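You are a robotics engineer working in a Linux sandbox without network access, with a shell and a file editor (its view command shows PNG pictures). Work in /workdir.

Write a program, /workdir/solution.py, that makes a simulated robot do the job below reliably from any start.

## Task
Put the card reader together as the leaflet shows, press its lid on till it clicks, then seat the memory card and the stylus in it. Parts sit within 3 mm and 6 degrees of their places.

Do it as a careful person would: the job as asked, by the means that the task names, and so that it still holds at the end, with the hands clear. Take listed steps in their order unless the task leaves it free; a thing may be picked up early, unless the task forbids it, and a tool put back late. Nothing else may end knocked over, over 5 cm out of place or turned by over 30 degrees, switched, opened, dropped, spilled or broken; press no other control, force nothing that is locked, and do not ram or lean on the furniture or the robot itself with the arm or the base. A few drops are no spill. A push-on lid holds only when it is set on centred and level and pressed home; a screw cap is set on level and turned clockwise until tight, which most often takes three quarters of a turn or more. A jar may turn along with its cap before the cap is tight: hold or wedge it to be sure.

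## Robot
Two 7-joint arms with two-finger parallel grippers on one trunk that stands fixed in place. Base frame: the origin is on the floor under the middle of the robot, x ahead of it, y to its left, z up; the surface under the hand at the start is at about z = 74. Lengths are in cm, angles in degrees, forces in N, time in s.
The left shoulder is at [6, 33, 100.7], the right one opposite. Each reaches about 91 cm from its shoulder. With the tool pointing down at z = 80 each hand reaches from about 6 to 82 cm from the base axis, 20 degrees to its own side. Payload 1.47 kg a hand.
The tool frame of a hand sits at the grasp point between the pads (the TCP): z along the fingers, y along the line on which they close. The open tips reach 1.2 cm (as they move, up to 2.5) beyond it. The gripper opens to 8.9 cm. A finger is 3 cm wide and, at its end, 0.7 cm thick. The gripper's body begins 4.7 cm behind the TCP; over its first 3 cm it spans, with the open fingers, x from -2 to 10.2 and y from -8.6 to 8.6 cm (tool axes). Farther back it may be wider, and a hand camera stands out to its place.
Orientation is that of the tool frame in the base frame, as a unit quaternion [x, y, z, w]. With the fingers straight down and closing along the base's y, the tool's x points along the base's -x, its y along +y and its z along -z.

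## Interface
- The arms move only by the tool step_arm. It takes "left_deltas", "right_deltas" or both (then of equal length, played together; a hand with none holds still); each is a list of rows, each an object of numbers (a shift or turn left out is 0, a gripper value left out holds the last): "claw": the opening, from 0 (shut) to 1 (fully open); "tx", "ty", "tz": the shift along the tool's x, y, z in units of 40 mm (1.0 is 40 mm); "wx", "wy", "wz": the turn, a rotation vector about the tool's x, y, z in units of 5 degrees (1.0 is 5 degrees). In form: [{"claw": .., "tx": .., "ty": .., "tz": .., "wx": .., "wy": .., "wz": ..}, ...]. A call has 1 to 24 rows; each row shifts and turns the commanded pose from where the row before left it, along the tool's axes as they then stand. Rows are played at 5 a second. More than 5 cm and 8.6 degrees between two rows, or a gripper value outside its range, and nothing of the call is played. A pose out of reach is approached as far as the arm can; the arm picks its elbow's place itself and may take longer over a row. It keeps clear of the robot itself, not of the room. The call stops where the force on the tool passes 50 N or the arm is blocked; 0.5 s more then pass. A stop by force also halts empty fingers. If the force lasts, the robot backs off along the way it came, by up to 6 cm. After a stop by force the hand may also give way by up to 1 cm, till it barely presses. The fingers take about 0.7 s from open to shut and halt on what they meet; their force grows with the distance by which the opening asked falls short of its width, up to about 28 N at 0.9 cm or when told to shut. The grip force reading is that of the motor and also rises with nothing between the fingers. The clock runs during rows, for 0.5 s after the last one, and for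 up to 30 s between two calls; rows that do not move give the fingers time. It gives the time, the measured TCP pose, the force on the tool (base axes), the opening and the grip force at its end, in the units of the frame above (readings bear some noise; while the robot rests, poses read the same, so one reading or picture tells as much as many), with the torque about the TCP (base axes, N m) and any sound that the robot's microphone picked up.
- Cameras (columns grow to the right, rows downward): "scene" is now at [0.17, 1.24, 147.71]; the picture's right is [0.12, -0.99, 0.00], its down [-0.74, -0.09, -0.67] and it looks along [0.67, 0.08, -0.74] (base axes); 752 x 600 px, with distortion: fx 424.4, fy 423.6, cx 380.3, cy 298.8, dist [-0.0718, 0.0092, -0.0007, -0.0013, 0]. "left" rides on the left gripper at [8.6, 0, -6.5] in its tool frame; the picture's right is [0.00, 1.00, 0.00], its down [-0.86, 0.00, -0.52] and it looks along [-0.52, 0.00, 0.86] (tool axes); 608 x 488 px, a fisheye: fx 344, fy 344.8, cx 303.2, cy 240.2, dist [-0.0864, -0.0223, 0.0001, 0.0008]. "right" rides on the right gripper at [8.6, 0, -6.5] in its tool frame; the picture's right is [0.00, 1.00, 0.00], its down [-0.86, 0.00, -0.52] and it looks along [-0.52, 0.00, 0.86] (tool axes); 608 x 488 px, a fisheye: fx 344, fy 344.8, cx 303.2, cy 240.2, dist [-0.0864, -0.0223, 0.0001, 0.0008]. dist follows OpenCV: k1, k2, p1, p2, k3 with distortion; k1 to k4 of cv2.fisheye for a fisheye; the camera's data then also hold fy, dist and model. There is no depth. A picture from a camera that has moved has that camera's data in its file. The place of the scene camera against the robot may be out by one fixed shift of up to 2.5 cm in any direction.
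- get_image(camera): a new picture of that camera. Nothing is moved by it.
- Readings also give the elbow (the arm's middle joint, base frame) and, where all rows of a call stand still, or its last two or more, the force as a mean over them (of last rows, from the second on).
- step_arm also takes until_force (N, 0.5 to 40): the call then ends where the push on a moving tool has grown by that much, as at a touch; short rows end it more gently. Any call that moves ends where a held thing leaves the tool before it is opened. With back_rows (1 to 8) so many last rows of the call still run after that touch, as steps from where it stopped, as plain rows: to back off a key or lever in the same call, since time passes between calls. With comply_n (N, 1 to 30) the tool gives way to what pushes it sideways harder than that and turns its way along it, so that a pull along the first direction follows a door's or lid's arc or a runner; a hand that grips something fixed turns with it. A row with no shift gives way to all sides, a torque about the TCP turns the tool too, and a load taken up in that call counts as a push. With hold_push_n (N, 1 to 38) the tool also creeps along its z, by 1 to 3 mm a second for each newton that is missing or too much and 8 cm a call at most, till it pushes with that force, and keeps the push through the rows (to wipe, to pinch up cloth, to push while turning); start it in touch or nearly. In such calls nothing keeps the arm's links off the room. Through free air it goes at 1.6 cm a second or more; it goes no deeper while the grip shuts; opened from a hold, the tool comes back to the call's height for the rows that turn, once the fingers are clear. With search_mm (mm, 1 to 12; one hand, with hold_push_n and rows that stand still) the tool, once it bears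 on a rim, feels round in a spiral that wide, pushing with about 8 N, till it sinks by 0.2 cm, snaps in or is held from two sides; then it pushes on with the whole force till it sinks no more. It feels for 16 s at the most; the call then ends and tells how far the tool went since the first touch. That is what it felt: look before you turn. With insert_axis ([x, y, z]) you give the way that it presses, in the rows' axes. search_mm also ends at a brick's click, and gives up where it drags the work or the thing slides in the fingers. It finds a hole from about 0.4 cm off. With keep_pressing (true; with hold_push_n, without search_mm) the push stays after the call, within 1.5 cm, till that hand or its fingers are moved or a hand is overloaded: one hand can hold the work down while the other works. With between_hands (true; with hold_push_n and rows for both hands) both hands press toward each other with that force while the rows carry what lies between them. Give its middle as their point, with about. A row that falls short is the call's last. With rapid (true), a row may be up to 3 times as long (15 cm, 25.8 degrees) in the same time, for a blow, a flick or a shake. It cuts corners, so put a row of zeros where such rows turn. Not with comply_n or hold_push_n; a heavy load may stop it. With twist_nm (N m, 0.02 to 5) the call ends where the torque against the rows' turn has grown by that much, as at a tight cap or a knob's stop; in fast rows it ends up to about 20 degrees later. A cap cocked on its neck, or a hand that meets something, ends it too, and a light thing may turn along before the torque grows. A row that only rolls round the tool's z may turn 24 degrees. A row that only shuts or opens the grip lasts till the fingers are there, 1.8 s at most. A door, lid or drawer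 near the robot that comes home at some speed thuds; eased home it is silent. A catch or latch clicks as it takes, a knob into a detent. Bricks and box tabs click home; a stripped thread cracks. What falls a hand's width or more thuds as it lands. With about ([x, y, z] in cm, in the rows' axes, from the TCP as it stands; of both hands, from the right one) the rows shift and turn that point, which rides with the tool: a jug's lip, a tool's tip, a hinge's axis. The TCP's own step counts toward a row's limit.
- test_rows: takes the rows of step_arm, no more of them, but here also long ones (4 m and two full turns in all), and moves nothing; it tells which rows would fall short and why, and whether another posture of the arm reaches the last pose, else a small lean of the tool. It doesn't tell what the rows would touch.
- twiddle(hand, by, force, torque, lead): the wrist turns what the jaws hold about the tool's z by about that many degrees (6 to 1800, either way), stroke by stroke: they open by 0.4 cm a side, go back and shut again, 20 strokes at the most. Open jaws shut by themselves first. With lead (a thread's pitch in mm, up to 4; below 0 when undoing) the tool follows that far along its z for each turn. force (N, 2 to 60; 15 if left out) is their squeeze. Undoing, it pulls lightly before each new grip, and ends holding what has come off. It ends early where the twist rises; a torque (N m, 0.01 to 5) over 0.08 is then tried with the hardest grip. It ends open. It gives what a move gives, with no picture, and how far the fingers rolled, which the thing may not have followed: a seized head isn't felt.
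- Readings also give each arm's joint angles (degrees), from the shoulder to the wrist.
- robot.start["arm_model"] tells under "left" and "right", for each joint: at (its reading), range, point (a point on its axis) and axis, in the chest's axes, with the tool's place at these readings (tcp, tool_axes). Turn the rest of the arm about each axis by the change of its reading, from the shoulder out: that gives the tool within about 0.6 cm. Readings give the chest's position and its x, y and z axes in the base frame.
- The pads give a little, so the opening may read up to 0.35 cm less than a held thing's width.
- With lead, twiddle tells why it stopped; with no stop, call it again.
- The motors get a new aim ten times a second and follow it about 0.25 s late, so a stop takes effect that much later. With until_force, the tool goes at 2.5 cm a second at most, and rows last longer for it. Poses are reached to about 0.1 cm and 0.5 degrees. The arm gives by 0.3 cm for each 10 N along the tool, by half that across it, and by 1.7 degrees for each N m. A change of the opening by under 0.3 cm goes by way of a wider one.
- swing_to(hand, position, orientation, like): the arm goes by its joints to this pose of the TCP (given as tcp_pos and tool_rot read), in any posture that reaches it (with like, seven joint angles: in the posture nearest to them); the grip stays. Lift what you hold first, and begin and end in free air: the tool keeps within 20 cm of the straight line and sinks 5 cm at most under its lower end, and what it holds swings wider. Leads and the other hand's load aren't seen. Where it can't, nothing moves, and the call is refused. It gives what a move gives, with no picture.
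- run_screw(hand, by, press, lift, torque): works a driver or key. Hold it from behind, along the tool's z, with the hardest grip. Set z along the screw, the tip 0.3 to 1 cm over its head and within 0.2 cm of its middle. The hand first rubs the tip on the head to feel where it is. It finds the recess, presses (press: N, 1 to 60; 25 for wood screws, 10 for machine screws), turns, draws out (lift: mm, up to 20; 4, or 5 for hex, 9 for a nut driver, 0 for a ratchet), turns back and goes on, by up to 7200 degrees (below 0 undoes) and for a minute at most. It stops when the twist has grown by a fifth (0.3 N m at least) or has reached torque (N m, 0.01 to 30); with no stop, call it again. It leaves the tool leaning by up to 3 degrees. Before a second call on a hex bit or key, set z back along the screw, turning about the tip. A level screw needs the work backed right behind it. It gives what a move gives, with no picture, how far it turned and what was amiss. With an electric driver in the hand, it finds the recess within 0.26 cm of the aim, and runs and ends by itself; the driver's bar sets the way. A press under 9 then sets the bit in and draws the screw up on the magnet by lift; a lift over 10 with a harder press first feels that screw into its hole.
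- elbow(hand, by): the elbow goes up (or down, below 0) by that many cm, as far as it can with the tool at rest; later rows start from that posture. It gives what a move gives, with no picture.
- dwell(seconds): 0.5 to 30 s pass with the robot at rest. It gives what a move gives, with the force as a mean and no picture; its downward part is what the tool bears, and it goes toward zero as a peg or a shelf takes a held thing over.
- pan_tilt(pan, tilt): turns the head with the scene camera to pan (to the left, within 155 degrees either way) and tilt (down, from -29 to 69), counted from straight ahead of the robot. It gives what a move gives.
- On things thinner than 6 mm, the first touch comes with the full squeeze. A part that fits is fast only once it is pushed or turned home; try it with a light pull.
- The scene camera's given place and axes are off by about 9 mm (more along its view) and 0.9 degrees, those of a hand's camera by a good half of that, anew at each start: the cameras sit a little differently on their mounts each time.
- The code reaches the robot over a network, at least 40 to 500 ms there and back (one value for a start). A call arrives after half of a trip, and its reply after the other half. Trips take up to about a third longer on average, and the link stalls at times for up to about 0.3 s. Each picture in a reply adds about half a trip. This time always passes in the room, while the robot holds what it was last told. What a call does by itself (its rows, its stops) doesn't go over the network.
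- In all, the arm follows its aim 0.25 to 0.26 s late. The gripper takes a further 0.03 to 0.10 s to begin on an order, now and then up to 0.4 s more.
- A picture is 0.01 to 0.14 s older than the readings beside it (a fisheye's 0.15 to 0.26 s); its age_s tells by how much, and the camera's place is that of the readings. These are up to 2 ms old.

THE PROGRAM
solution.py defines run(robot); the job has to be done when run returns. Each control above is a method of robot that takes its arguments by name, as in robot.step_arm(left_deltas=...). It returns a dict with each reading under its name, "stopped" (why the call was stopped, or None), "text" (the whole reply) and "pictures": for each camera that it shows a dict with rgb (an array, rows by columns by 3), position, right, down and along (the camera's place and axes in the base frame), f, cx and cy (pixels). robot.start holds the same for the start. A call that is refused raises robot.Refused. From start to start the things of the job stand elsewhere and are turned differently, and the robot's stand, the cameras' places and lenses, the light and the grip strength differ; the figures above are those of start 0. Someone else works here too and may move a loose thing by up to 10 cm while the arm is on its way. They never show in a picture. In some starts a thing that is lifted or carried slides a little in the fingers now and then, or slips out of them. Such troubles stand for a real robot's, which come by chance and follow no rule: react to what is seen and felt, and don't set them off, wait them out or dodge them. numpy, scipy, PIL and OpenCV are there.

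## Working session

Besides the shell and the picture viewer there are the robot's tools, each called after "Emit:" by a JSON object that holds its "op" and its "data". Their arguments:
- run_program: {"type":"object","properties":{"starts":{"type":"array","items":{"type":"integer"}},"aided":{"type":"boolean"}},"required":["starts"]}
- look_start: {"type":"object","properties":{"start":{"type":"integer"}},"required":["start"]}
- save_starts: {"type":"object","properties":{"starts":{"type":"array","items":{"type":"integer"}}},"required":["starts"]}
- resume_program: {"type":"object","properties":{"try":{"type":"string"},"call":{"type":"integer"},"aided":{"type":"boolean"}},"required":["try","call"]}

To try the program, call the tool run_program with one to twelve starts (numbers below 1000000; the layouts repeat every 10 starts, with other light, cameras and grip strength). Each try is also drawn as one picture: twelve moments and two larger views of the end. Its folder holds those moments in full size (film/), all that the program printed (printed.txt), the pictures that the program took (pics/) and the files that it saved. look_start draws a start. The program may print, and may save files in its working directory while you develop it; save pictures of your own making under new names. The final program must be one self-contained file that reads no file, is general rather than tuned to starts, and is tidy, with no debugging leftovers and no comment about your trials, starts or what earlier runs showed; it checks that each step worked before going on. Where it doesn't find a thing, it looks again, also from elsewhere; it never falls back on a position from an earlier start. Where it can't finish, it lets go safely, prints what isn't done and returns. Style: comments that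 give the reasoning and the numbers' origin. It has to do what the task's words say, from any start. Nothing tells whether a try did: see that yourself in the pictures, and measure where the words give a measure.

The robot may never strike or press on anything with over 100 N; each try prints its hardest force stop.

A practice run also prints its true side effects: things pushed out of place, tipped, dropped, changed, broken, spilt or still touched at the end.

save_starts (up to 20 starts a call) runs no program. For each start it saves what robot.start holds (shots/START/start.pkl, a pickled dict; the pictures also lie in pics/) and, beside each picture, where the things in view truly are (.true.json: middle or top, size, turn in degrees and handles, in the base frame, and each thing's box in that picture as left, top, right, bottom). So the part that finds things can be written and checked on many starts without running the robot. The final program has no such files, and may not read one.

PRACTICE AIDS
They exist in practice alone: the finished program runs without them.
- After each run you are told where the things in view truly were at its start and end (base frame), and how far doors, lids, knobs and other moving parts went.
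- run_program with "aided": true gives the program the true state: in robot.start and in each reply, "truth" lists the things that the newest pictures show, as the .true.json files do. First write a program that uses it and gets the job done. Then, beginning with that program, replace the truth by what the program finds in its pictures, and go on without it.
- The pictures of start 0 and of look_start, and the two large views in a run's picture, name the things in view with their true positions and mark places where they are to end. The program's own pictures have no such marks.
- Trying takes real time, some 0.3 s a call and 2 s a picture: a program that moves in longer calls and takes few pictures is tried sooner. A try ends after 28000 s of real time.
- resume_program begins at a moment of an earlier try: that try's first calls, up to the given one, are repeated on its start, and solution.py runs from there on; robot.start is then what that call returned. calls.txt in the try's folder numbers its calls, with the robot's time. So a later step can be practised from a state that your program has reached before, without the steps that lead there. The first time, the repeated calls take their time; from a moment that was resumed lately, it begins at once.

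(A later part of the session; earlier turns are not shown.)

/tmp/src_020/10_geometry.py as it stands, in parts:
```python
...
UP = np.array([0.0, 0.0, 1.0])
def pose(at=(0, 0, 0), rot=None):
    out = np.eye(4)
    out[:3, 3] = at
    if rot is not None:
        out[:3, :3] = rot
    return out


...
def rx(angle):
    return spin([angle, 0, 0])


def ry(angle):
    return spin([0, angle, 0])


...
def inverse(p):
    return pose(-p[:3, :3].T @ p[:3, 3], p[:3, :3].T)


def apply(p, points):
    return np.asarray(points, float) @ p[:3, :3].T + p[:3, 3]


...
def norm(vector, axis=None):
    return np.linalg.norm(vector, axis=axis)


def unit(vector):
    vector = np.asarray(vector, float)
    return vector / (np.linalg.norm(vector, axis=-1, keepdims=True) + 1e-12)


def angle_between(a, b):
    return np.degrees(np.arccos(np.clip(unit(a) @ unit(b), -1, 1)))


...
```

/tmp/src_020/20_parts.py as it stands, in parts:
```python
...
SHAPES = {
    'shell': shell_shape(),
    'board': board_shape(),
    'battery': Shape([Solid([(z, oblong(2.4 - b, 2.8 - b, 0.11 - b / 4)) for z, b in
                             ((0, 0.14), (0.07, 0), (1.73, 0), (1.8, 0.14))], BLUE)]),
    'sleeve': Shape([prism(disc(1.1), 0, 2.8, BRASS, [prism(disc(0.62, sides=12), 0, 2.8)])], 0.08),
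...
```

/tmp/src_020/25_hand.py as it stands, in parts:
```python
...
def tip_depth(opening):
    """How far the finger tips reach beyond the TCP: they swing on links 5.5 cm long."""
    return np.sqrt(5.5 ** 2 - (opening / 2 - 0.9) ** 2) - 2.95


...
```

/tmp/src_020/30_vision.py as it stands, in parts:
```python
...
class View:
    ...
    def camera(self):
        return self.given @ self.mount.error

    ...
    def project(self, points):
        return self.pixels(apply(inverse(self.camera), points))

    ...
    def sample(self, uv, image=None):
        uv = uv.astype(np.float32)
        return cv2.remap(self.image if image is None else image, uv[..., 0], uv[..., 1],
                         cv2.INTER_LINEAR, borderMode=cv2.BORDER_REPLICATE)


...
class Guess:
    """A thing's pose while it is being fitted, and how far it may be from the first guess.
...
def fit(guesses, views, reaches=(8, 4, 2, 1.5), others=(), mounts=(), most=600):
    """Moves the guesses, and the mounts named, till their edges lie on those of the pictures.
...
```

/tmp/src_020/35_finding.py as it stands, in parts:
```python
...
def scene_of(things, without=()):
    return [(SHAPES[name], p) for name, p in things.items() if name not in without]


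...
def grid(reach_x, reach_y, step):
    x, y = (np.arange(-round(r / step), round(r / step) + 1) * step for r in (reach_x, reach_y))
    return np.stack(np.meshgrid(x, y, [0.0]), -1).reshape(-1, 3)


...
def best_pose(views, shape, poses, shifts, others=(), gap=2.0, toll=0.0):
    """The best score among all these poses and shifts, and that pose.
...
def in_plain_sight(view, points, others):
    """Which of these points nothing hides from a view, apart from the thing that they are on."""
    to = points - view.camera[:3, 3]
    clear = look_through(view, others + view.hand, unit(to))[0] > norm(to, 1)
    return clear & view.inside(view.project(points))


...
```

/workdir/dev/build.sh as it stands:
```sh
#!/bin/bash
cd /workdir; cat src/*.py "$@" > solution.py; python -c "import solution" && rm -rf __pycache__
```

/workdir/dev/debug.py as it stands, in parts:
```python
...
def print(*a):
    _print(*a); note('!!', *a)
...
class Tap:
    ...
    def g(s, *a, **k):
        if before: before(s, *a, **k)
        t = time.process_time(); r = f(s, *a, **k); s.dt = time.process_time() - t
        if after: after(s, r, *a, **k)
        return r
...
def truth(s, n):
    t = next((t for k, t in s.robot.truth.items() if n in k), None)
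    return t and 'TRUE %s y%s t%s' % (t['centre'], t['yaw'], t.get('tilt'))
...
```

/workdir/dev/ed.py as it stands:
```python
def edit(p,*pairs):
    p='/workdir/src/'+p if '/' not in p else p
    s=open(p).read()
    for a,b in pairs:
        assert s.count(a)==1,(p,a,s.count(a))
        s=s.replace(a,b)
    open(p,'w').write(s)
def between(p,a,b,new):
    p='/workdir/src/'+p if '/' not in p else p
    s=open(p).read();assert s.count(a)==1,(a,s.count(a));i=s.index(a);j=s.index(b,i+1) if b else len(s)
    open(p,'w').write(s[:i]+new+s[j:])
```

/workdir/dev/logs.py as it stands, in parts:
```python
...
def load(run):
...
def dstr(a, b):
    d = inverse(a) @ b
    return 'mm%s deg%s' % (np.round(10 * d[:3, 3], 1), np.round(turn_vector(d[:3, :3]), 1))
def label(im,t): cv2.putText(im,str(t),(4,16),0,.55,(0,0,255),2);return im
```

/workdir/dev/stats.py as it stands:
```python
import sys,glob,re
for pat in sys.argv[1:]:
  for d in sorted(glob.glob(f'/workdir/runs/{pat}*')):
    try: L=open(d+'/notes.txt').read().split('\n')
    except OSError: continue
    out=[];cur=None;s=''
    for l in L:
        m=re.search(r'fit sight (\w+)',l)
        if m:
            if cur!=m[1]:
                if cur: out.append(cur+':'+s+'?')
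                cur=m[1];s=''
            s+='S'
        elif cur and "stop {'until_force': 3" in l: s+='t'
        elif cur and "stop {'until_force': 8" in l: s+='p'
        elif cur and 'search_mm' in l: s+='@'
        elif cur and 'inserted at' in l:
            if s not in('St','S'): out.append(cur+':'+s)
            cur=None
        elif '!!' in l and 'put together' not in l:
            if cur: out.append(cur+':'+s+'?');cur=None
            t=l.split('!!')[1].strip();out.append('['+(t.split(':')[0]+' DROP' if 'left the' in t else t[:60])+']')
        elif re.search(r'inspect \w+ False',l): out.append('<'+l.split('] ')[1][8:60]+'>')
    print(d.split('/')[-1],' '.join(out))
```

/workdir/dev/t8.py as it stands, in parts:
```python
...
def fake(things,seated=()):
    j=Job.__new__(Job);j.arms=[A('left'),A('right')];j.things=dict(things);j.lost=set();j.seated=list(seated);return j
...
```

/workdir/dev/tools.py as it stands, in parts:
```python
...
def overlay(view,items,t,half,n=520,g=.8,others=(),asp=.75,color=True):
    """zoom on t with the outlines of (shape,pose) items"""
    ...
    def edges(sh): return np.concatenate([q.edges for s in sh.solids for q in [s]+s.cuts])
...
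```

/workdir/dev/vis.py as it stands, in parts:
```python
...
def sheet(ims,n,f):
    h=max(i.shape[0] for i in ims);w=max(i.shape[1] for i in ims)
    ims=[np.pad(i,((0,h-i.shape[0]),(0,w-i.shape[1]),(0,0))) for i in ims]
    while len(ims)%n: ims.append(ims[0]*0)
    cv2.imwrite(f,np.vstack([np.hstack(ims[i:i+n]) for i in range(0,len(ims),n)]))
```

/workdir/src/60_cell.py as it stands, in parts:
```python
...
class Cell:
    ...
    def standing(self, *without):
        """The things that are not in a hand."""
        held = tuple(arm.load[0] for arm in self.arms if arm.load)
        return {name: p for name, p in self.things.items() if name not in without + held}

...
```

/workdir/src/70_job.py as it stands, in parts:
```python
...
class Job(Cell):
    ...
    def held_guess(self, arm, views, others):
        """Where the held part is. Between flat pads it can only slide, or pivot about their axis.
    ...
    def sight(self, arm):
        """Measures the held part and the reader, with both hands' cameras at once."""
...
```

View /tmp/a.png

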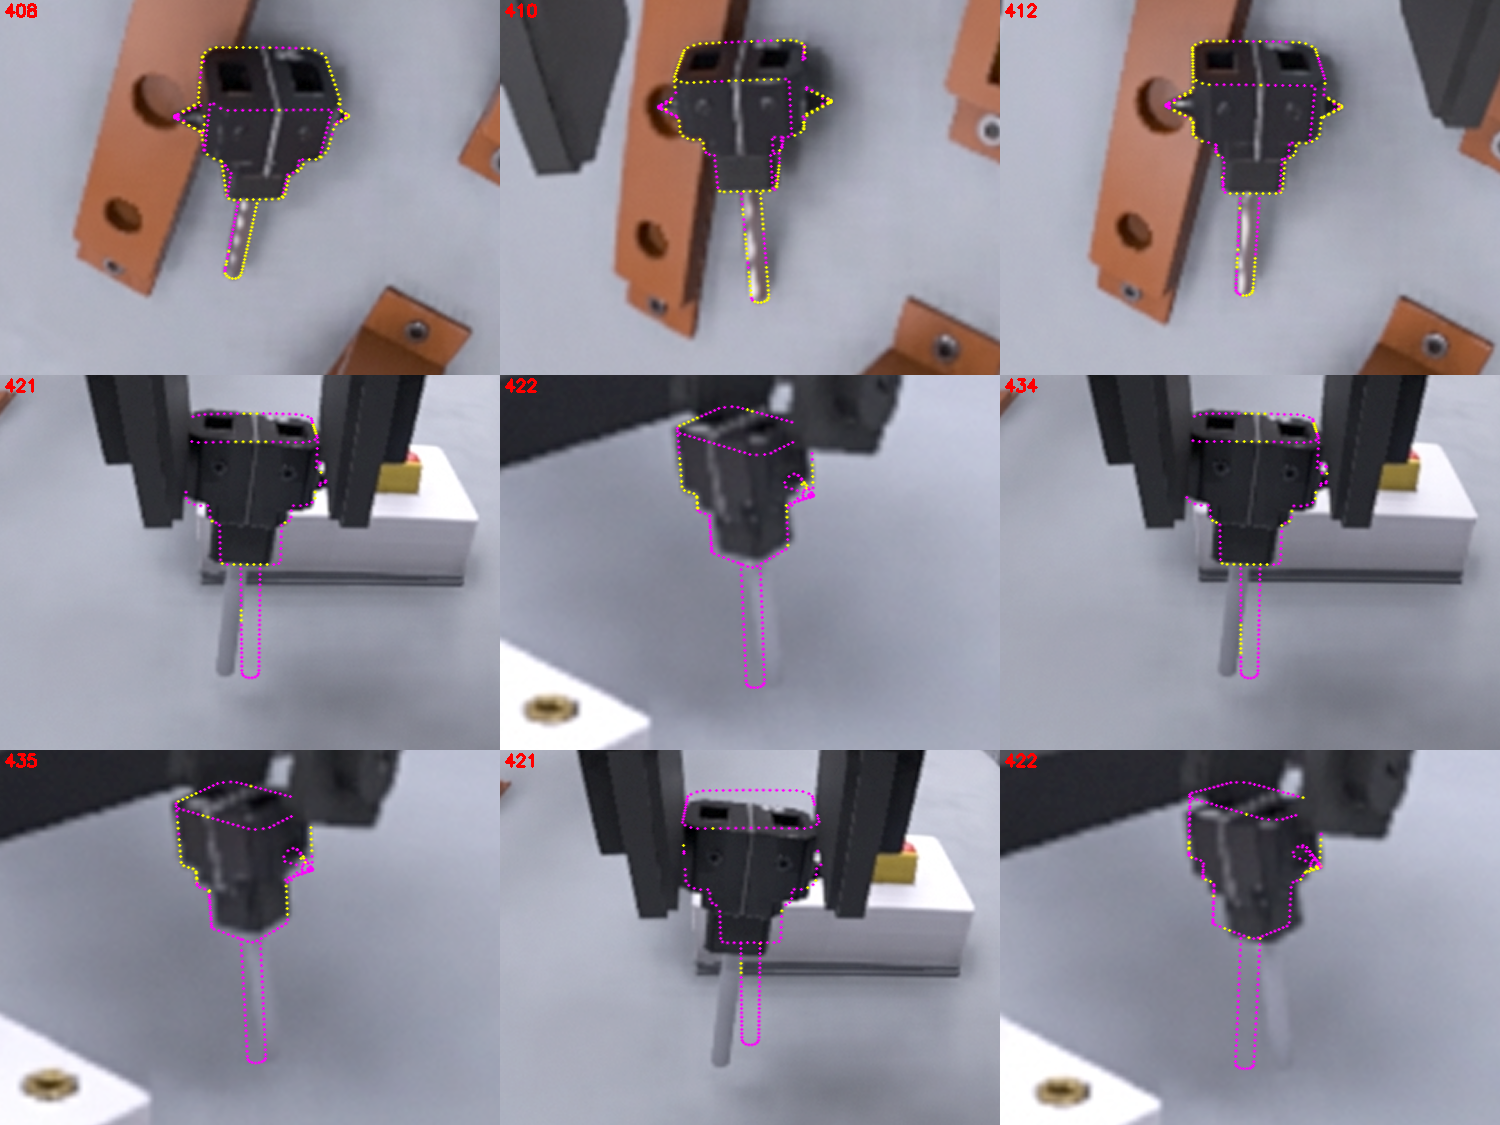

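```bash
cd /workdir/dev && python - <<'E'
from ed import *
between('70_job.py','    def held_guess(self','    def reader_guesses','''    def held_guess(self, arm, views, others):
        """Where the held part is. Between flat pads it can slide, pivot about their axis, or sit askew.

        Mostly it does none of these, and little of it is in sight. So each of them in turn
        is believed only where it accounts for plainly more edges.
        """
        name, in_hand = arm.load
        shape, tool = SHAPES[name], views[0].tool
        pivot = tool @ pose([0, 0, tip_depth(arm.width) - 0.6])
        pivoted = [ry(a) for a in (0, -5, 5, -10, 10, -17, 17, -25, 25)]
        askew = [rx(a) @ ry(b) for a in (0, -3, 3, -6, 6, -9, 9) for b in (0, -4, 4)]
        best, merit = None, -np.inf
        for turns, reach, slack, handicap in ((pivoted[:1], 0.16, [0.7, 0.7, 1], 1.0),
                                              (pivoted[:1], 0.96, [0.7, 0.7, 1], 1.1),
                                              (pivoted, 0.96, [0.7, 4, 1], 1.2),
                                              (askew, 0.4, [4, 4, 4], 1.3)):
            start = best.pose if turns is askew else tool @ in_hand
            poses = [pivot @ pose(rot=turn) @ inverse(pivot) @ start for turn in turns]
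            slides = grid(reach, reach, 0.08) @ (tool[:3, :3] @ rx(90)).T
            p = best_pose(views, shape, poses, slides, others, 1.5, toll=0.06)[1]
            guess = Guess(shape, p, [0.2, 0.1, 0.2] + slack, tool[:3, :3])
            fit([guess], views, (3, 1.5), others)
            # A point that is missed counts against a pose half as much as a found one for it.
            score = guess.in_sight * (1.5 * guess.agreement / handicap - 0.5)
            if score > merit:
                best, merit = guess, score
        return best

''')
E
cd /workdir; export OMP_NUM_THREADS=1; cat > dev/t47.py <<'E'
from logs import *
from t8 import fake
import glob
for d in sorted(sum((glob.glob(f'/workdir/runs/{p}*') for p in sys.argv[1].split(',')),[])):
    run=d.split('/')[-1];V,C=load(run);keys=sorted(V)
    for a,b in zip(keys,keys[1:]):
        if b==a+1 and V[a].load is not None:
            views=[V[a],V[b]];views[1].hand=views[1].hand+views[0].hand
            name=V[a].load[0]
            j=fake(V[a].things,V[a].seated);arm=j.arms[0];arm.load=V[a].load;arm.width=C[a-1][4].get(V[a].side+'_grip_width') or C[a-2][4].get(V[a].side+'_grip_width') 
            t0=time.time();g=j.held_guess(arm,views,scene_of(j.standing()))
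            sl=np.degrees(1/np.sqrt(np.linalg.eigvalsh(g.certainty[3:,3:]))).round(1)
            t=V[b].truth.get(name,{})
            d=inverse(V[a].tool)@g.pose
            print(run,a,name,'agree %.2f'%g.agreement,'ASKEW' if sl.min()>3 else 'pivot' if sl.max()>3 else '',dstr(V[a].load[1],d),'tilt %.1f'%angle_between(g.pose[:3,2],UP),'true',t.get('tilt'),'%.0fs'%(time.time()-t0))
E
python dev/t47.py 020_start3[028] > /tmp/o1 2>&1 & python dev/t47.py 020_start3[56],020_start17 > /tmp/o2 2>&1; wait; cat /tmp/o1 /tmp/o2
```

```text
020_start30 78 board agree 0.53  mm[ 0.7 -0.3 -0.2] deg[-0.2  0.3  0.1] tilt 0.5 true 0 2s
020_start30 132 battery agree 0.53  mm[-0.2  0.  -0. ] deg[-0.  -0.1  0.2] tilt 0.2 true 0 2s
020_start30 165 battery agree 0.81  mm[-0.3  0.3 -0.4] deg[-0.2  0.2  0.2] tilt 0.2 true 1 2s
020_start30 191 sleeve agree 0.68  mm[ 2.6 -0.1 -2.4] deg[-0.1 -0.3  0. ] tilt 0.4 true 0 1s
020_start30 243 sleeve agree 0.79 pivot mm[ 1.8 -0.4 -6.1] deg[-0.1 -3.5 -0. ] tilt 3.4 true 1 1s
020_start30 266 button agree 0.56  mm[ 0.8  0.1 -0.7] deg[ 0.  -0.1  0. ] tilt 0.3 true 0 2s
020_start30 281 button agree 0.61 ASKEW mm[-0.6  1.1 -2.5] deg[ 1.7  2.7 -0. ] tilt 3.4 true 5 2s
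020_start30 307 pipe agree 0.59  mm[ 0.7  0.2 -0.7] deg[0.2 0.1 0. ] tilt 0.1 true 0 2s
020_start30 335 lid agree 0.67  mm[ 0.6  0.  -0.7] deg[0.1 0.4 0.1] tilt 0.3 true 0 2s
020_start30 368 lid agree 0.45  mm[ 0.2 -0.4 -0. ] deg[-0.5 -0.5 -0.1] tilt 0.8 true 1 2s
020_start30 402 card agree 0.85  mm[-2.6 -0.1 -0. ] deg[ 0.   0.  -0.2] tilt 0.1 true 0 2s
020_start30 431 stylus agree 0.73  mm[ 0.2 -0.7 -0.6] deg[ 0.2 -0.1  0.1] tilt 0.3 true 0 2s
020_start32 99 board agree 0.60  mm[1.1 0.3 1.2] deg[ 0.5 -0.8 -0.3] tilt 0.5 true 0 2s
020_start32 167 battery agree 0.82  mm[0.3 0.7 1.9] deg[-0.  -0.1  0. ] tilt 0.2 true 0 1s
020_start32 191 sleeve agree 0.65  mm[-1.2 -0.   1.7] deg[ 0.   0.1 -0. ] tilt 0.3 true 0 1s
020_start32 220 button agree 0.46  mm[ 1.  -0.3 -0.6] deg[-0.1 -0.1  0. ] tilt 0.3 true 0 1s
020_start32 244 pipe agree 0.40  mm[-1.   0.2  0.5] deg[-0.   0.1  0. ] tilt 0.3 true 3 1s
020_start32 270 lid agree 0.51  mm[ 0.1 -0.3 -0.6] deg[ 0.1 -0.2  0. ] tilt 0.4 true 0 2s
020_start32 302 lid agree 0.39  mm[-1.4 -0.6 -0.6] deg[-0.9 -0.3 -0.2] tilt 1.1 true 1 2s
020_start38 95 board agree 0.73  mm[-0.   0.1  0.3] deg[ 0.2  0.5 -0.1] tilt 0.6 true 0 2s
020_start38 123 battery agree 0.78  mm[-0.5  0.2  0.5] deg[-0.2  0.1  0.1] tilt 0.0 true 0 1s
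020_start38 151 sleeve agree 0.54  mm[0.1 0.2 1.5] deg[-0.1  0.1 -0. ] tilt 0.3 true 0 1s
020_start38 174 button agree 0.45  mm[-0.3  0.4  1.5] deg[-0.2 -0.   0. ] tilt 0.3 true 0 1s
020_start38 256 pipe agree 0.75  mm[-1.4 -0.   0.4] deg[ 0.  -0.1  0. ] tilt 0.3 true 180 1s
020_start38 281 lid agree 0.47  mm[ 0.6 -0.2 -1.2] deg[-0.5  0.3 -0. ] tilt 0.7 true 1 2s
020_start38 314 card agree 0.82  mm[ 1.2 -0.1  0.8] deg[ 0.  -0.1 -0. ] tilt 0.1 true 1 1s
020_start38 395 card agree 0.54  mm[-0.2 -0.   0.3] deg[-0.1 -0.5 -0.3] tilt 0.6 true 0 2s
020_start38 421 stylus agree 0.56 ASKEW mm[ 8.2  6.7 -1.7] deg[ 6.4 -7.  -0. ] tilt 9.2 true 9 2s
020_start38 434 stylus agree 0.53 ASKEW mm[ 6.7 -0.2  0.5] deg[-0.4 -6.6  0.4] tilt 9.3 true 9 2s
020_start38 483 stylus agree 0.47  mm[ 1.  -0.  -0.3] deg[-0.1 -0.9 -0.4] tilt 0.9 true 1 2s
020_start38 509 card agree 0.94  mm[-1.8  0.1  1.7] deg[ 0.1 -0.  -0.1] tilt 0.3 true 0 1s
020_start17 89 board agree 0.72  mm[-0.1  0.4  0.3] deg[ 0.  -0.1  0.1] tilt 0.5 true 1 2s
020_start17 113 battery agree 0.82  mm[-0.9 -0.   0.6] deg[ 0.1  0.1 -0.2] tilt 0.1 true 0 1s
020_start17 138 sleeve agree 0.71  mm[-0.4 -0.2  1.4] deg[-0.1 -0.2 -0. ] tilt 0.2 true 1 1s
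020_start17 161 button agree 0.49  mm[0.3 0.2 0.2] deg[-0.1 -0.3  0.1] tilt 0.4 true 0 1s
020_start17 187 pipe agree 0.60  mm[-0.   0.1  0. ] deg[-0.3  0.1 -0. ] tilt 0.2 true 1 1s
020_start17 242 lid agree 0.58  mm[-1.2 -0.4 -0.2] deg[-0.1  0.2  0.1] tilt 0.6 true 1 2s
020_start17 275 card agree 0.81  mm[0.  0.3 1.3] deg[-0.2  0.1 -0.1] tilt 0.2 true 1 2s
020_start17 331 stylus agree 0.64  mm[ 1.2 -0.4  0.5] deg[-0.1 -0.6 -0.1] tilt 1.0 true 1 2s
020_start35 91 board agree 0.68  mm[-0.6  0.  -0.5] deg[-0.3  0.9 -0.2] tilt 0.9 true 2 2s
020_start35 152 battery agree 0.92  mm[0.  0.1 0.4] deg[-0.1  0.3 -0.1] tilt 0.2 true 0 1s
020_start35 212 sleeve agree 0.56  mm[-0.9  0.3  0.9] deg[ 0.1 -0.   0. ] tilt 0.1 true 0 1s
020_start35 239 button agree 0.50  mm[-1.  -0.   1.1] deg[ 0.2 -0.2  0. ] tilt 0.4 true 0 2s
020_start35 266 pipe agree 0.60  mm[-1.2  0.1  0.9] deg[-0.  -0.2  0. ] tilt 0.0 true 0 2s
020_start35 293 lid agree 0.56  mm[-0.7 -0.3  0.5] deg[ 0.1  0.8 -0.3] tilt 0.8 true 0 2s
020_start35 308 lid agree 0.62 pivot mm[ -0.8  -0.1 -10.2] deg[ 0.2 -3.  -0. ] tilt 2.8 true 3 2s
020_start35 371 card agree 0.90  mm[-0.8  0.   1.1] deg[-0.2 -0.   0.1] tilt 0.3 true 0 1s
020_start35 395 stylus agree 0.68  mm[-0.8  1.3  1.3] deg[0.4 0.5 0.1] tilt 0.7 true 1 2s
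020_start36 57 board agree 0.69  mm[-0.4  0.8 -0. ] deg[-0.   0.8  0.1] tilt 0.8 true 0 2s
020_start36 82 battery agree 0.90  mm[ 0.1  0.6 -0.2] deg[-0.1  0.2  0.1] tilt 0.3 true 1 2s
020_start36 105 sleeve agree 0.72  mm[ 0.5 -0.1  0.8] deg[ 0.1 -0.2 -0. ] tilt 0.2 true 1 1s
020_start36 148 button agree 0.65  mm[0.1 0.4 0.4] deg[-0.1 -0.2 -0. ] tilt 0.2 true 1 2s
020_start36 173 pipe agree 0.66  mm[ 0.5  0.4 -0.1] deg[-0.1 -0.1 -0. ] tilt 0.4 true 0 1s
020_start36 208 lid agree 0.57  mm[-0.1  0.9 -0.3] deg[ 0.3 -0.4  0.2] tilt 0.8 true 1 2s
020_start36 240 card agree 0.88  mm[ 0.1 -0.3  0.9] deg[0.  0.2 0. ] tilt 0.4 true 1 1s
020_start36 268 stylus agree 0.69  mm[-0.1 -0.5 -0.6] deg[0.1 0.7 0.2] tilt 0.7 true 1 1s
```

```bash
cd /workdir; rm -rf /tmp/src_021; cp -r src /tmp/src_021; dev/build.sh dev/debug.py
```

```text
(no output)
```

Emit:
{"op": "run_program", "data": {"starts": [60,61,62,63,64,65,66,67,68,69], "aided": true}}

```text
start 60: the program ran to its end; ended at 639 s after 271 calls; force stops 0; side effects: none; picture: runs/021_start60/film.png
truly, at the start (base frame, cm): reader shell middle [67.7, -1.1, 74.6], turned -98.0 degrees; circuit board middle [58.3, -1.9, 74.8], turned -156.0 degrees; battery pack middle [53.8, 14.2, 74.9], turned -7.0 degrees; brass sleeve middle [49.3, -4.8, 75.4], turned -64.0 degrees; red button middle [52.3, -0.2, 75.1], turned 164.0 degrees; light pipe middle [68.4, -18.6, 75.2], turned -106.0 degrees; memory card middle [72.0, -13.5, 76.0], turned -90.0 degrees; reader stylus tool middle [68.7, -2.4, 75.6], turned -13.0 degrees; reader lid middle [72.2, 12.4, 75.2], turned -98.0 degrees
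truly, at the end (base frame, cm): reader shell middle [40.0, 3.9, 74.6], turned 0.0 degrees; brass sleeve middle [42.9, 5.4, 75.7], turned 162.0 degrees; red button middle [37.3, 3.1, 76.4], turned 39.0 degrees; light pipe middle [39.5, 3.0, 76.1], turned 103.0 degrees; memory card middle [38.4, 5.2, 76.6], turned 0.0 degrees; reader stylus tool middle [42.9, 5.4, 77.7], turned 0.0 degrees; reader lid middle [40.0, 3.9, 75.8], turned 0.0 degrees
The card reader is put together.
calls 271 real 923 cpu 130

start 61: the program ran to its end; ended at 734 s after 309 calls; force stops 0; side effects: none; picture: runs/021_start61/film.png
truly, at the start (base frame, cm): reader shell middle [64.0, 7.6, 74.6], turned -64.0 degrees; circuit board middle [54.6, 16.2, 74.8], turned 1.0 degrees; battery pack middle [43.7, 9.7, 74.9], turned -60.0 degrees; brass sleeve middle [53.3, -8.4, 75.4], turned 59.0 degrees; red button middle [58.0, -3.2, 75.1], turned 32.0 degrees; light pipe middle [58.1, -11.6, 75.2], turned 44.0 degrees; memory card middle [72.0, -3.5, 76.0], turned -90.0 degrees; reader stylus tool middle [65.6, 4.8, 76.2], turned -54.0 degrees; reader lid middle [73.9, 42.8, 75.2], turned -3.0 degrees; leaflet middle [86.2, 2.1, 87.3], turned -84.0 degrees
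truly, at the end (base frame, cm): reader shell middle [41.7, -4.2, 74.6], turned 0.0 degrees; brass sleeve middle [44.6, -2.7, 75.7], turned 47.0 degrees; red button middle [39.1, -5.0, 76.4], turned 128.0 degrees; light pipe middle [41.1, -5.1, 76.1], turned -26.0 degrees; memory card middle [40.1, -3.0, 76.6], turned 0.0 degrees; reader stylus tool middle [44.6, -2.8, 77.7], turned 0.0 degrees; reader lid middle [41.7, -4.2, 75.8], turned 0.0 degrees
battery: the right arm did not arrive: stopped in row 8 (right hand): the held thing left the tool; the commanded pose is now the measured one
The card reader is put together.
calls 309 real 969 cpu 137

start 62: the program ran to its end; ended at 734 s after 318 calls; force stops 0; side effects: none; picture: runs/021_start62/film.png
truly, at the start (base frame, cm): reader shell middle [69.6, 9.3, 74.6], turned -122.0 degrees; circuit board middle [78.3, 29.5, 74.8], turned 130.0 degrees; battery pack middle [60.6, 19.9, 74.9], turned 30.0 degrees; brass sleeve middle [78.5, 1.0, 75.4], turned -132.0 degrees; red button middle [59.5, -17.0, 75.1], turned -2.0 degrees; light pipe middle [63.9, -18.0, 75.2], turned -172.0 degrees; memory card middle [77.0, -8.5, 76.0], turned -90.0 degrees; reader stylus tool middle [70.3, 7.5, 75.7], turned -140.0 degrees; reader lid middle [60.9, -2.8, 75.2], turned 171.0 degrees
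truly, at the end (base frame, cm): reader shell middle [44.1, -0.2, 74.6], turned 0.0 degrees; brass sleeve middle [46.9, 1.3, 75.7], turned -176.0 degrees; red button middle [41.4, -1.0, 76.4], turned -102.0 degrees; light pipe middle [43.5, -1.1, 76.1], turned 96.0 degrees; memory card middle [42.5, 1.0, 76.6], turned 0.0 degrees; reader stylus tool middle [47.0, 1.2, 77.7], turned 0.0 degrees; reader lid middle [44.1, -0.2, 75.8], turned 0.0 degrees
board: the fingers missed the board
battery: the left arm did not arrive: stopped in row 14 (left hand): the held thing left the tool; the commanded pose is now the measured one
The card reader is put together.
calls 318 real 1091 cpu 213

start 63: the program ran to its end; ended at 1025 s after 370 calls; force stops 0; side effects: none; picture: runs/021_start63/film.png
truly, at the start (base frame, cm): reader shell middle [48.8, -14.1, 74.6], turned 12.0 degrees; circuit board middle [59.1, 26.1, 75.4], turned 32.0 degrees; battery pack middle [60.0, 14.1, 74.9], turned -91.0 degrees; brass sleeve middle [59.3, 18.9, 75.4], turned 140.0 degrees; red button middle [42.9, 5.6, 75.1], turned 164.0 degrees; light pipe middle [56.5, -1.5, 75.2], turned 48.0 degrees; memory card middle [67.0, 1.5, 76.0], turned -90.0 degrees; reader stylus tool middle [67.1, -5.4, 77.4], turned -13.0 degrees; reader lid middle [58.6, 6.5, 75.2], turned 174.0 degrees; leaflet middle [79.2, 18.9, 87.3], turned -89.0 degrees
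truly, at the end (base frame, cm): reader shell middle [45.0, -7.5, 74.6], turned 0.0 degrees; red button middle [42.3, -8.4, 76.4], turned 152.0 degrees; light pipe middle [44.4, -8.4, 76.1], turned -120.0 degrees; memory card middle [43.4, -6.3, 76.6], turned 0.0 degrees; reader stylus tool middle [47.9, -6.0, 77.7], turned -180.0 degrees; reader lid middle [45.0, -7.5, 75.8], turned 0.0 degrees
board: the right arm did not arrive: stopped in row 1 (left hand): the held thing left the tool; the commanded pose is now the measured one
battery: the left arm did not arrive: stopped in row 14 (left hand): the held thing left the tool; the commanded pose is now the measured one
pipe: the left arm did not arrive: stopped in row 11 (left hand): the held thing left the tool; the commanded pose is now the measured one
The card reader is put together.
calls 370 real 1170 cpu 164

start 64: the program ran to its end; ended at 869 s after 386 calls; force stops 0; side effects: none; picture: runs/021_start64/film.png
truly, at the start (base frame, cm): reader shell middle [66.1, 1.3, 74.6], turned -96.0 degrees; circuit board middle [70.9, 2.2, 75.5], turned -60.0 degrees; battery pack middle [64.7, 22.2, 74.9], turned 90.0 degrees; brass sleeve middle [74.4, 9.9, 75.4], turned -158.0 degrees; red button middle [67.9, -28.2, 75.1], turned 169.0 degrees; light pipe middle [76.7, 3.8, 75.2], turned 111.0 degrees; memory card middle [72.0, -13.5, 76.0], turned -90.0 degrees; reader stylus tool middle [62.8, 1.8, 75.4], turned -137.0 degrees; reader lid middle [52.9, 10.8, 75.2], turned -141.0 degrees
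truly, at the end (base frame, cm): reader shell middle [49.2, -7.6, 74.6], turned -1.0 degrees; brass sleeve middle [52.1, -6.1, 75.7], turned 112.0 degrees; red button middle [46.5, -8.4, 76.4], turned 80.0 degrees; light pipe middle [48.6, -8.5, 76.1], turned 142.0 degrees; memory card middle [47.7, -6.4, 76.6], turned -1.0 degrees; reader stylus tool middle [52.1, -6.2, 77.7], turned -1.0 degrees; reader lid middle [49.2, -7.6, 75.8], turned -1.0 degrees
shell: the right arm did not arrive: stopped in row 2 (right hand): the held thing left the tool; the commanded pose is now the measured one
shell: the left arm did not arrive: stopped in row 10 (left hand): the held thing left the tool; the commanded pose is now the measured one
sleeve: the left arm did not arrive: stopped in row 3 (left hand): the held thing left the tool; the commanded pose is now the measured one
card: the right arm did not arrive: stopped in row 1 (right hand): the held thing left the tool; the commanded pose is now the measured one
The card reader is put together.
calls 386 real 1124 cpu 168

start 65: the program ran to its end; ended at 659 s after 269 calls; force stops 0; side effects: none; picture: runs/021_start65/film.png
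truly, at the start (base frame, cm): reader shell middle [64.7, -14.4, 74.6], turned -86.0 degrees; circuit board middle [73.7, -11.8, 74.8], turned -93.0 degrees; battery pack middle [55.5, 20.1, 74.9], turned -46.0 degrees; brass sleeve middle [74.1, -24.6, 75.4], turned -142.0 degrees; red button middle [49.3, -16.6, 75.1], turned 54.0 degrees; light pipe middle [71.3, -4.5, 75.2], turned -160.0 degrees; memory card middle [72.0, -23.5, 76.0], turned -90.0 degrees; reader stylus tool middle [63.7, -18.6, 75.5], turned 146.0 degrees; reader lid middle [69.5, 4.7, 75.2], turned 106.0 degrees
truly, at the end (base frame, cm): reader shell middle [46.2, -0.1, 74.6], turned 1.0 degrees; brass sleeve middle [49.0, 1.4, 75.7], turned -20.0 degrees; red button middle [43.5, -1.0, 76.4], turned -43.0 degrees; light pipe middle [45.6, -1.1, 76.1], turned -91.0 degrees; memory card middle [44.6, 1.0, 76.6], turned 1.0 degrees; reader stylus tool middle [49.0, 1.4, 77.7], turned 1.0 degrees; reader lid middle [46.2, -0.1, 75.8], turned 1.0 degrees
The card reader is put together.
calls 269 real 972 cpu 143

start 66: the program ran to its end; ended at 737 s after 296 calls; force stops 0; side effects: none; picture: runs/021_start66/film.png
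truly, at the start (base frame, cm): reader shell middle [62.9, -3.3, 74.6], turned 49.0 degrees; circuit board middle [52.0, 18.8, 74.8], turned -179.0 degrees; battery pack middle [50.4, 10.8, 74.9], turned 57.0 degrees; brass sleeve middle [55.1, -24.6, 75.4], turned 76.0 degrees; red button middle [40.6, -25.0, 75.1], turned 152.0 degrees; light pipe middle [64.1, -15.5, 75.2], turned -133.0 degrees; memory card middle [67.0, -18.5, 76.0], turned -90.0 degrees; reader stylus tool middle [57.9, -17.4, 75.0], turned -81.0 degrees; reader lid middle [65.1, 31.4, 75.2], turned 161.0 degrees
truly, at the end (base frame, cm): reader shell middle [45.9, -2.4, 74.6], turned 178.0 degrees; brass sleeve middle [43.0, -3.8, 75.7], turned 67.0 degrees; red button middle [48.6, -1.7, 76.4], turned 79.0 degrees; light pipe middle [46.6, -1.5, 76.1], turned 176.0 degrees; memory card middle [47.5, -3.7, 76.6], turned 179.0 degrees; reader stylus tool middle [43.1, -3.8, 77.7], turned 179.0 degrees; reader lid middle [45.9, -2.4, 75.8], turned 178.0 degrees
shell: the fingers missed the shell
The card reader is put together.
calls 296 real 958 cpu 136

start 67: the program ran to its end; ended at 649 s after 273 calls; force stops 0; side effects: none; picture: runs/021_start67/film.png
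truly, at the start (base frame, cm): reader shell middle [44.7, -11.9, 74.6], turned 78.0 degrees; circuit board middle [70.4, 5.5, 74.8], turned -146.0 degrees; battery pack middle [58.3, 6.6, 74.9], turned 120.0 degrees; brass sleeve middle [67.4, -4.6, 75.4], turned 93.0 degrees; red button middle [72.7, 11.3, 75.1], turned 18.0 degrees; light pipe middle [58.7, -6.4, 75.2], turned 32.0 degrees; memory card middle [72.0, -13.5, 76.0], turned -90.0 degrees; reader stylus tool middle [85.6, -24.5, 75.0], turned 28.0 degrees; reader lid middle [50.9, 16.5, 75.2], turned -72.0 degrees; leaflet middle [93.2, -1.8, 87.3], turned -83.0 degrees
truly, at the end (base frame, cm): reader shell middle [46.0, 0.1, 74.6], turned -1.0 degrees; brass sleeve middle [48.9, 1.6, 75.7], turned -23.0 degrees; red button middle [43.3, -0.7, 76.4], turned 123.0 degrees; light pipe middle [45.4, -0.8, 76.1], turned -66.0 degrees; memory card middle [44.4, 1.3, 76.6], turned -1.0 degrees; reader stylus tool middle [48.9, 1.6, 77.7], turned -1.0 degrees; reader lid middle [46.0, 0.1, 75.8], turned -1.0 degrees
The card reader is put together.
calls 273 real 896 cpu 137

start 68: the program ran to its end; ended at 773 s after 330 calls; force stops 0; side effects: none; picture: runs/021_start68/film.png
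truly, at the start (base frame, cm): reader shell middle [49.7, -14.2, 74.6], turned -75.0 degrees; circuit board middle [63.6, 11.0, 74.8], turned -134.0 degrees; battery pack middle [74.7, 23.2, 74.9], turned 40.0 degrees; brass sleeve middle [64.3, 1.3, 75.4], turned -179.0 degrees; red button middle [57.7, 5.5, 75.1], turned 123.0 degrees; light pipe middle [73.8, -12.6, 74.5], turned -170.0 degrees; memory card middle [72.2, -8.5, 76.0], turned -90.0 degrees; reader stylus tool middle [66.9, -14.4, 75.0], turned -166.0 degrees; reader lid middle [50.9, 13.6, 75.2], turned 60.0 degrees
truly, at the end (base frame, cm): reader shell middle [44.2, -1.8, 74.6], turned 2.0 degrees; brass sleeve middle [47.0, -0.2, 75.7], turned 99.0 degrees; red button middle [41.5, -2.7, 76.4], turned 69.0 degrees; light pipe middle [43.6, -2.7, 76.1], turned -175.0 degrees; memory card middle [42.6, -0.6, 76.6], turned 2.0 degrees; reader stylus tool middle [47.0, -0.2, 77.7], turned 3.0 degrees; reader lid middle [44.2, -1.8, 75.8], turned 2.0 degrees
shell: the shell lies differently from what was thought
The card reader is put together.
calls 330 real 1016 cpu 158

start 69: the program ran to its end; ended at 771 s after 305 calls; force stops 0; side effects: none; picture: runs/021_start69/film.png
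truly, at the start (base frame, cm): reader shell middle [61.6, 1.5, 74.6], turned -84.0 degrees; circuit board middle [49.5, 5.6, 74.8], turned 16.0 degrees; battery pack middle [46.9, 22.1, 74.9], turned 150.0 degrees; brass sleeve middle [64.2, -13.4, 75.4], turned 127.0 degrees; red button middle [62.9, -19.9, 75.1], turned -43.0 degrees; light pipe middle [67.4, 4.2, 75.2], turned -33.0 degrees; memory card middle [67.0, -8.5, 76.0], turned -90.0 degrees; reader stylus tool middle [59.8, 2.3, 76.3], turned -130.0 degrees; reader lid middle [63.1, 13.2, 75.2], turned -14.0 degrees
truly, at the end (base frame, cm): reader shell middle [42.1, -8.3, 74.6], turned 1.0 degrees; brass sleeve middle [44.9, -6.8, 75.7], turned 21.0 degrees; red button middle [39.4, -9.1, 76.4], turned -147.0 degrees; light pipe middle [41.5, -9.2, 76.1], turned 169.0 degrees; memory card middle [40.5, -7.1, 76.6], turned 1.0 degrees; reader stylus tool middle [44.9, -6.7, 77.7], turned 1.0 degrees; reader lid middle [42.1, -8.3, 75.8], turned 1.0 degrees
lid: the left arm did not arrive: stopped in row 8 (left hand): the held thing left the tool; the commanded pose is now the measured one
The card reader is put together.
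calls 305 real 1004 cpu 137
```

```bash
cd /workdir; export OMP_NUM_THREADS=1; python dev/stats.py 021; grep -v '^\[2[0-9]\]    ' runs/021_start63/notes.txt | cut -c1-200 | awk '/advance stylus/{f=1} f' | head -40; grep -B8 -A8 "fingers missed" runs/021_start6[26]/notes.txt | cut -c1-220; grep things runs/021_start63/notes.txt
```

```text
021_start60 sleeve:Stt
021_start61 [battery DROP]
021_start62 [board: the fingers missed the board] [battery DROP] sleeve:Sttttt lid:Sttt
021_start63 [board DROP] [battery DROP] button:Sttp [pipe DROP] stylus:Stt
021_start64 [shell DROP] [shell DROP] [sleeve DROP] sleeve:Stt [card DROP] card:Stt
021_start65 sleeve:Stt
021_start66 [shell: the fingers missed the shell] lid:Sttt stylus:Stt <stylus False [  0.09   0.01   0.62 120.2 >
021_start67 
021_start68 [shell: the shell lies differently from what was thought] board:Stt battery:Stt sleeve:Stttt stylus:Stt
021_start69 pipe:Stt lid:S? [lid DROP]
[338] == advance stylus lost set() t 924
[338] plan stylus  ('right', 'w2.05', 'cost 3.2', 'final', 'tilt 0->0', 'goal [47.82 -6.07 74.24] y0.2 t0.0') cpu 8
[350] picked stylus [67.18 -5.49 73.94] y166.6 t0.3 w 2.12 vs plan mm[-0.  -0.  -0.9] deg[ 0. -0.  0.]
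[351]  beside [-1.98 -5.01 -1.26] cpu 0.2
[355]  watcher [10.4  13.63 13.15] tool y [ 0. -1. -0.] twist -42 58
[357]   fit sight stylus 0.62/351 lid 0.83/913
[357]  sight held mm[ 0.6 -0.9  0.3] deg[-0.8 -0.2  0.3] reader mm[-0.7 -0.   0. ] deg[ 0.  -0.   0.1] home [47.67 -5.99 82.46]
[359]    stop {'until_force': 3.0} [47.64 -5.97 85.33] F [-0.2, -0.1, 1.0] w 2.12 stopped in row 10 (right hand): touch
[361]    stop {'until_force': 3.0} [47.75 -5.97 82.51] F [0.5, -0.3, 0.9] w 2.12 stopped in row 12 (right hand): touch
[361]  inserted at [47.75 -5.97 82.51]
[366]   fit inspect stylus 0.78/340 lid 0.83/872
[366] inspect stylus True [ 0.04 -0.01  0.59  0.36] lost set() seated ['shell', 'board', 'battery', 'sleeve', 'button', 'pipe', 'lid', 'card']
[370]     swing_to right [-28.4, -2.9, -0.4, 119.3, 0.1, 63.6, -86.9]
[370] !! The card reader is put together.
runs/021_start62/notes.txt-[40] == advance shell lost set() t 139
runs/021_start62/notes.txt-[40] plan shell  ('left', 'w5.00', 'cost 3.9', 'final', 'tilt 0->0', 'goal [44.  0. 74.] y0.0 t0.0') cpu 1
runs/021_start62/notes.txt-[51] picked shell [69.71  9.19 74.  ] y-122.0 t0.0 w 5.05 vs plan mm[ 0.  -0.  -0.8] deg[0. 0. 0.]
runs/021_start62/notes.txt-[55]   fit set_down shell 0.55/448
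runs/021_start62/notes.txt-[56]    stop {'until_force': 3.0} [44.14 -0.06 76.91] F [0.1, 0.6, -0.6] w 5.05 stopped in row 11 (left hand): touch
runs/021_start62/notes.txt-[60] set down; goal [44.  0. 74.] y0.0 t0.0 lost set()
runs/021_start62/notes.txt-[60] == advance board lost set() t 176
runs/021_start62/notes.txt-[60] plan board  ('left', 'w0.78', 'cost 4.3', 'final', 'tilt 15->15', 'goal [42.69 -0.06 74.7 ] y0.1 t0.0') cpu 1
runs/021_start62/notes.txt:[72] !! board: the fingers missed the board
runs/021_start62/notes.txt-[76] == advance board lost {'board'} t 205
runs/021_start62/notes.txt-[76] search board
runs/021_start62/notes.txt-[82]   found [81.18 22.21 74.  ] y133.5 t0.0 [81.18 22.21 74.8 ] TRUE [81.1, 22.4, 74.8] y134.0 t0 cpu 4
runs/021_start62/notes.txt-[82] == advance board lost set() t 218
runs/021_start62/notes.txt-[82] plan board  ('left', 'w0.78', 'cost 4.9', 'final', 'tilt 15->15', 'goal [42.69 -0.06 74.7 ] y0.1 t0.0') cpu 0
runs/021_start62/notes.txt-[91] picked board [81.28 22.29 74.  ] y133.4 t0.0 w 0.76 vs plan mm[-0.   0.  -0.7] deg[ 0. -0. -0.]
runs/021_start62/notes.txt-[92]  beside [-8.9   0.98  1.56] cpu 0.2
runs/021_start62/notes.txt-[96]  watcher [  4.54 -13.71  11.19] tool y [ 0. -1. -0.] twist 38 -64
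--
runs/021_start66/notes.txt-[2]     swing_to left [-27.7, -2.7, -1.1, 119.1, 0.0, 63.8, -86.6]
runs/021_start66/notes.txt-[4]     swing_to right [-26.1, -2.9, -2.7, 119.2, -0.1, 63.7, -86.5]
runs/021_start66/notes.txt-[22] things lid [65.08 31.33 74.  ] y160.6 t0.0; battery [50.43 10.74 74.  ] y57.0 t0.0; board [52.   18.77 74.  ] y-179.1 t0.0; button [ 40.6  -25.01  74.  ] y11.0 t0.0; pipe [ 64.13 -15.55  7
runs/021_start66/notes.txt-[22]    lost set() cpu 46
runs/021_start66/notes.txt-[22] mounts [ 0.27  0.16  0.02  0.01 -0.5   0.05] [ 0.08 -0.02 -1.03  0.34 -0.3   0.34]
runs/021_start66/notes.txt-[22] == advance shell lost set() t 36
runs/021_start66/notes.txt-[22] plan shell  ('left', 'w5.00', 'cost 3.8', 'final', 'tilt 0->0', 'goal [46. -2. 74.] y0.0 t0.0') cpu 0
runs/021_start66/notes.txt:[33] !! shell: the fingers missed the shell
runs/021_start66/notes.txt-[37] == advance shell lost {'shell'} t 106
runs/021_start66/notes.txt-[37] search shell
runs/021_start66/notes.txt-[44]   found [69.74  2.49 74.  ] y48.3 t0.0 [69.74  2.49 74.65] TRUE [69.8, 2.5, 74.6] y48.0 t0 cpu 5
runs/021_start66/notes.txt-[44] == advance shell lost set() t 116
runs/021_start66/notes.txt-[44] plan shell  ('left', 'w5.00', 'cost 4.4', 'final', 'tilt 0->0', 'goal [46. -2. 74.] y180.0 t0.0') cpu 0
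runs/021_start66/notes.txt-[54] picked shell [69.78  2.41 74.  ] y48.2 t0.0 w 5.03 vs plan mm[ 0.   0.  -1.1] deg[ 0.  0. -0.]
runs/021_start66/notes.txt-[58]   fit set_down shell 0.56/436
runs/021_start66/notes.txt-[59]    stop {'until_force': 3.0} [46.97 -2.01 76.94] F [0.1, -0.3, -0.7] w 5.03 stopped in row 11 (left hand): touch
[21] things lid [58.53  6.4  74.  ] y173.6 t0.0; battery [59.97 14.01 74.  ] y89.0 t0.0; board [58.88 26.21 74.54] y31.7 t16.0; button [42.86  5.5  74.  ] y-23.0 t0.0; pipe [56.47 -1.54 74.  ] y-13.5 t0.0; card [66.96  1.46 74.31] y-89.7 t0.7; sleeve [59.22 18.83 74.  ] y15.6 t0.0; stylus [67.01 -5.59 73.96] y167.5 t1.3; shell [ 48.73 -14.15  74.  ] y11.7 t0.0
```

```bash
cd /workdir; export OMP_NUM_THREADS=1; cat > dev/t48.py <<'E'
from logs import *
V,C=load(sys.argv[1]);ims=[];keys=sorted(V)
def votes(p,view,others):
    x, z = np.meshgrid(np.linspace(-1, 1, 41), np.linspace(5.75, 6.75, 21))
    screws = np.hypot(np.abs(x) - 0.7, z - 6.45) < 0.24;out=[]
    for side in(1,-1):
        face = apply(p, np.stack([x, np.full_like(x, side), z], -1))
        to = view.camera[:3, 3] - face[10, 20];facing = side * unit(to) @ p[:3, 1]
        if facing>.2:
            light = np.log(view.sample(view.project(face)).mean(-1) + 0.05);light -= np.median(light, 0)
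            marks = (cv2.GaussianBlur(light, (0, 0), 1) - cv2.GaussianBlur(light, (0, 0), 4)) ** 2
            out.append('s%d f%.2f d%.0f see%.1f r%.1f'%(side,facing,norm(to),in_plain_sight(view, face[::5, ::5].reshape(-1, 3), others).mean(),np.sqrt(marks[screws].mean() / (np.median(marks) + 1e-4))))
    return ' '.join(out)
for i,n in enumerate(keys):
    if n>=int(sys.argv[2]):
        v=V[n];nx=V[keys[min(i+1,len(keys)-1)]]
        p=v.tool@v.load[1] if v.load else (V[n-1].tool@V[n-1].load[1] if n-1 in V and V[n-1].load else v.things['stylus'])
        s=votes(p,v,scene_of(v.things,['stylus']));print(n,s)
        ims.append(label(overlay(v,[],apply(p,[0,0,5.5]),3.5,n=400,g=.5),'%d %s'%(n,s)))
sheet(ims[:12],4,'/tmp/a.png')
E
python dev/t48.py 021_start63 339
```

```text
342 
344 s1 f0.32 d17 see1.0 r1.3
346 
356 
357 s1 f0.74 d30 see1.0 r0.9
365 
366 s1 f0.81 d34 see1.0 r1.0
```

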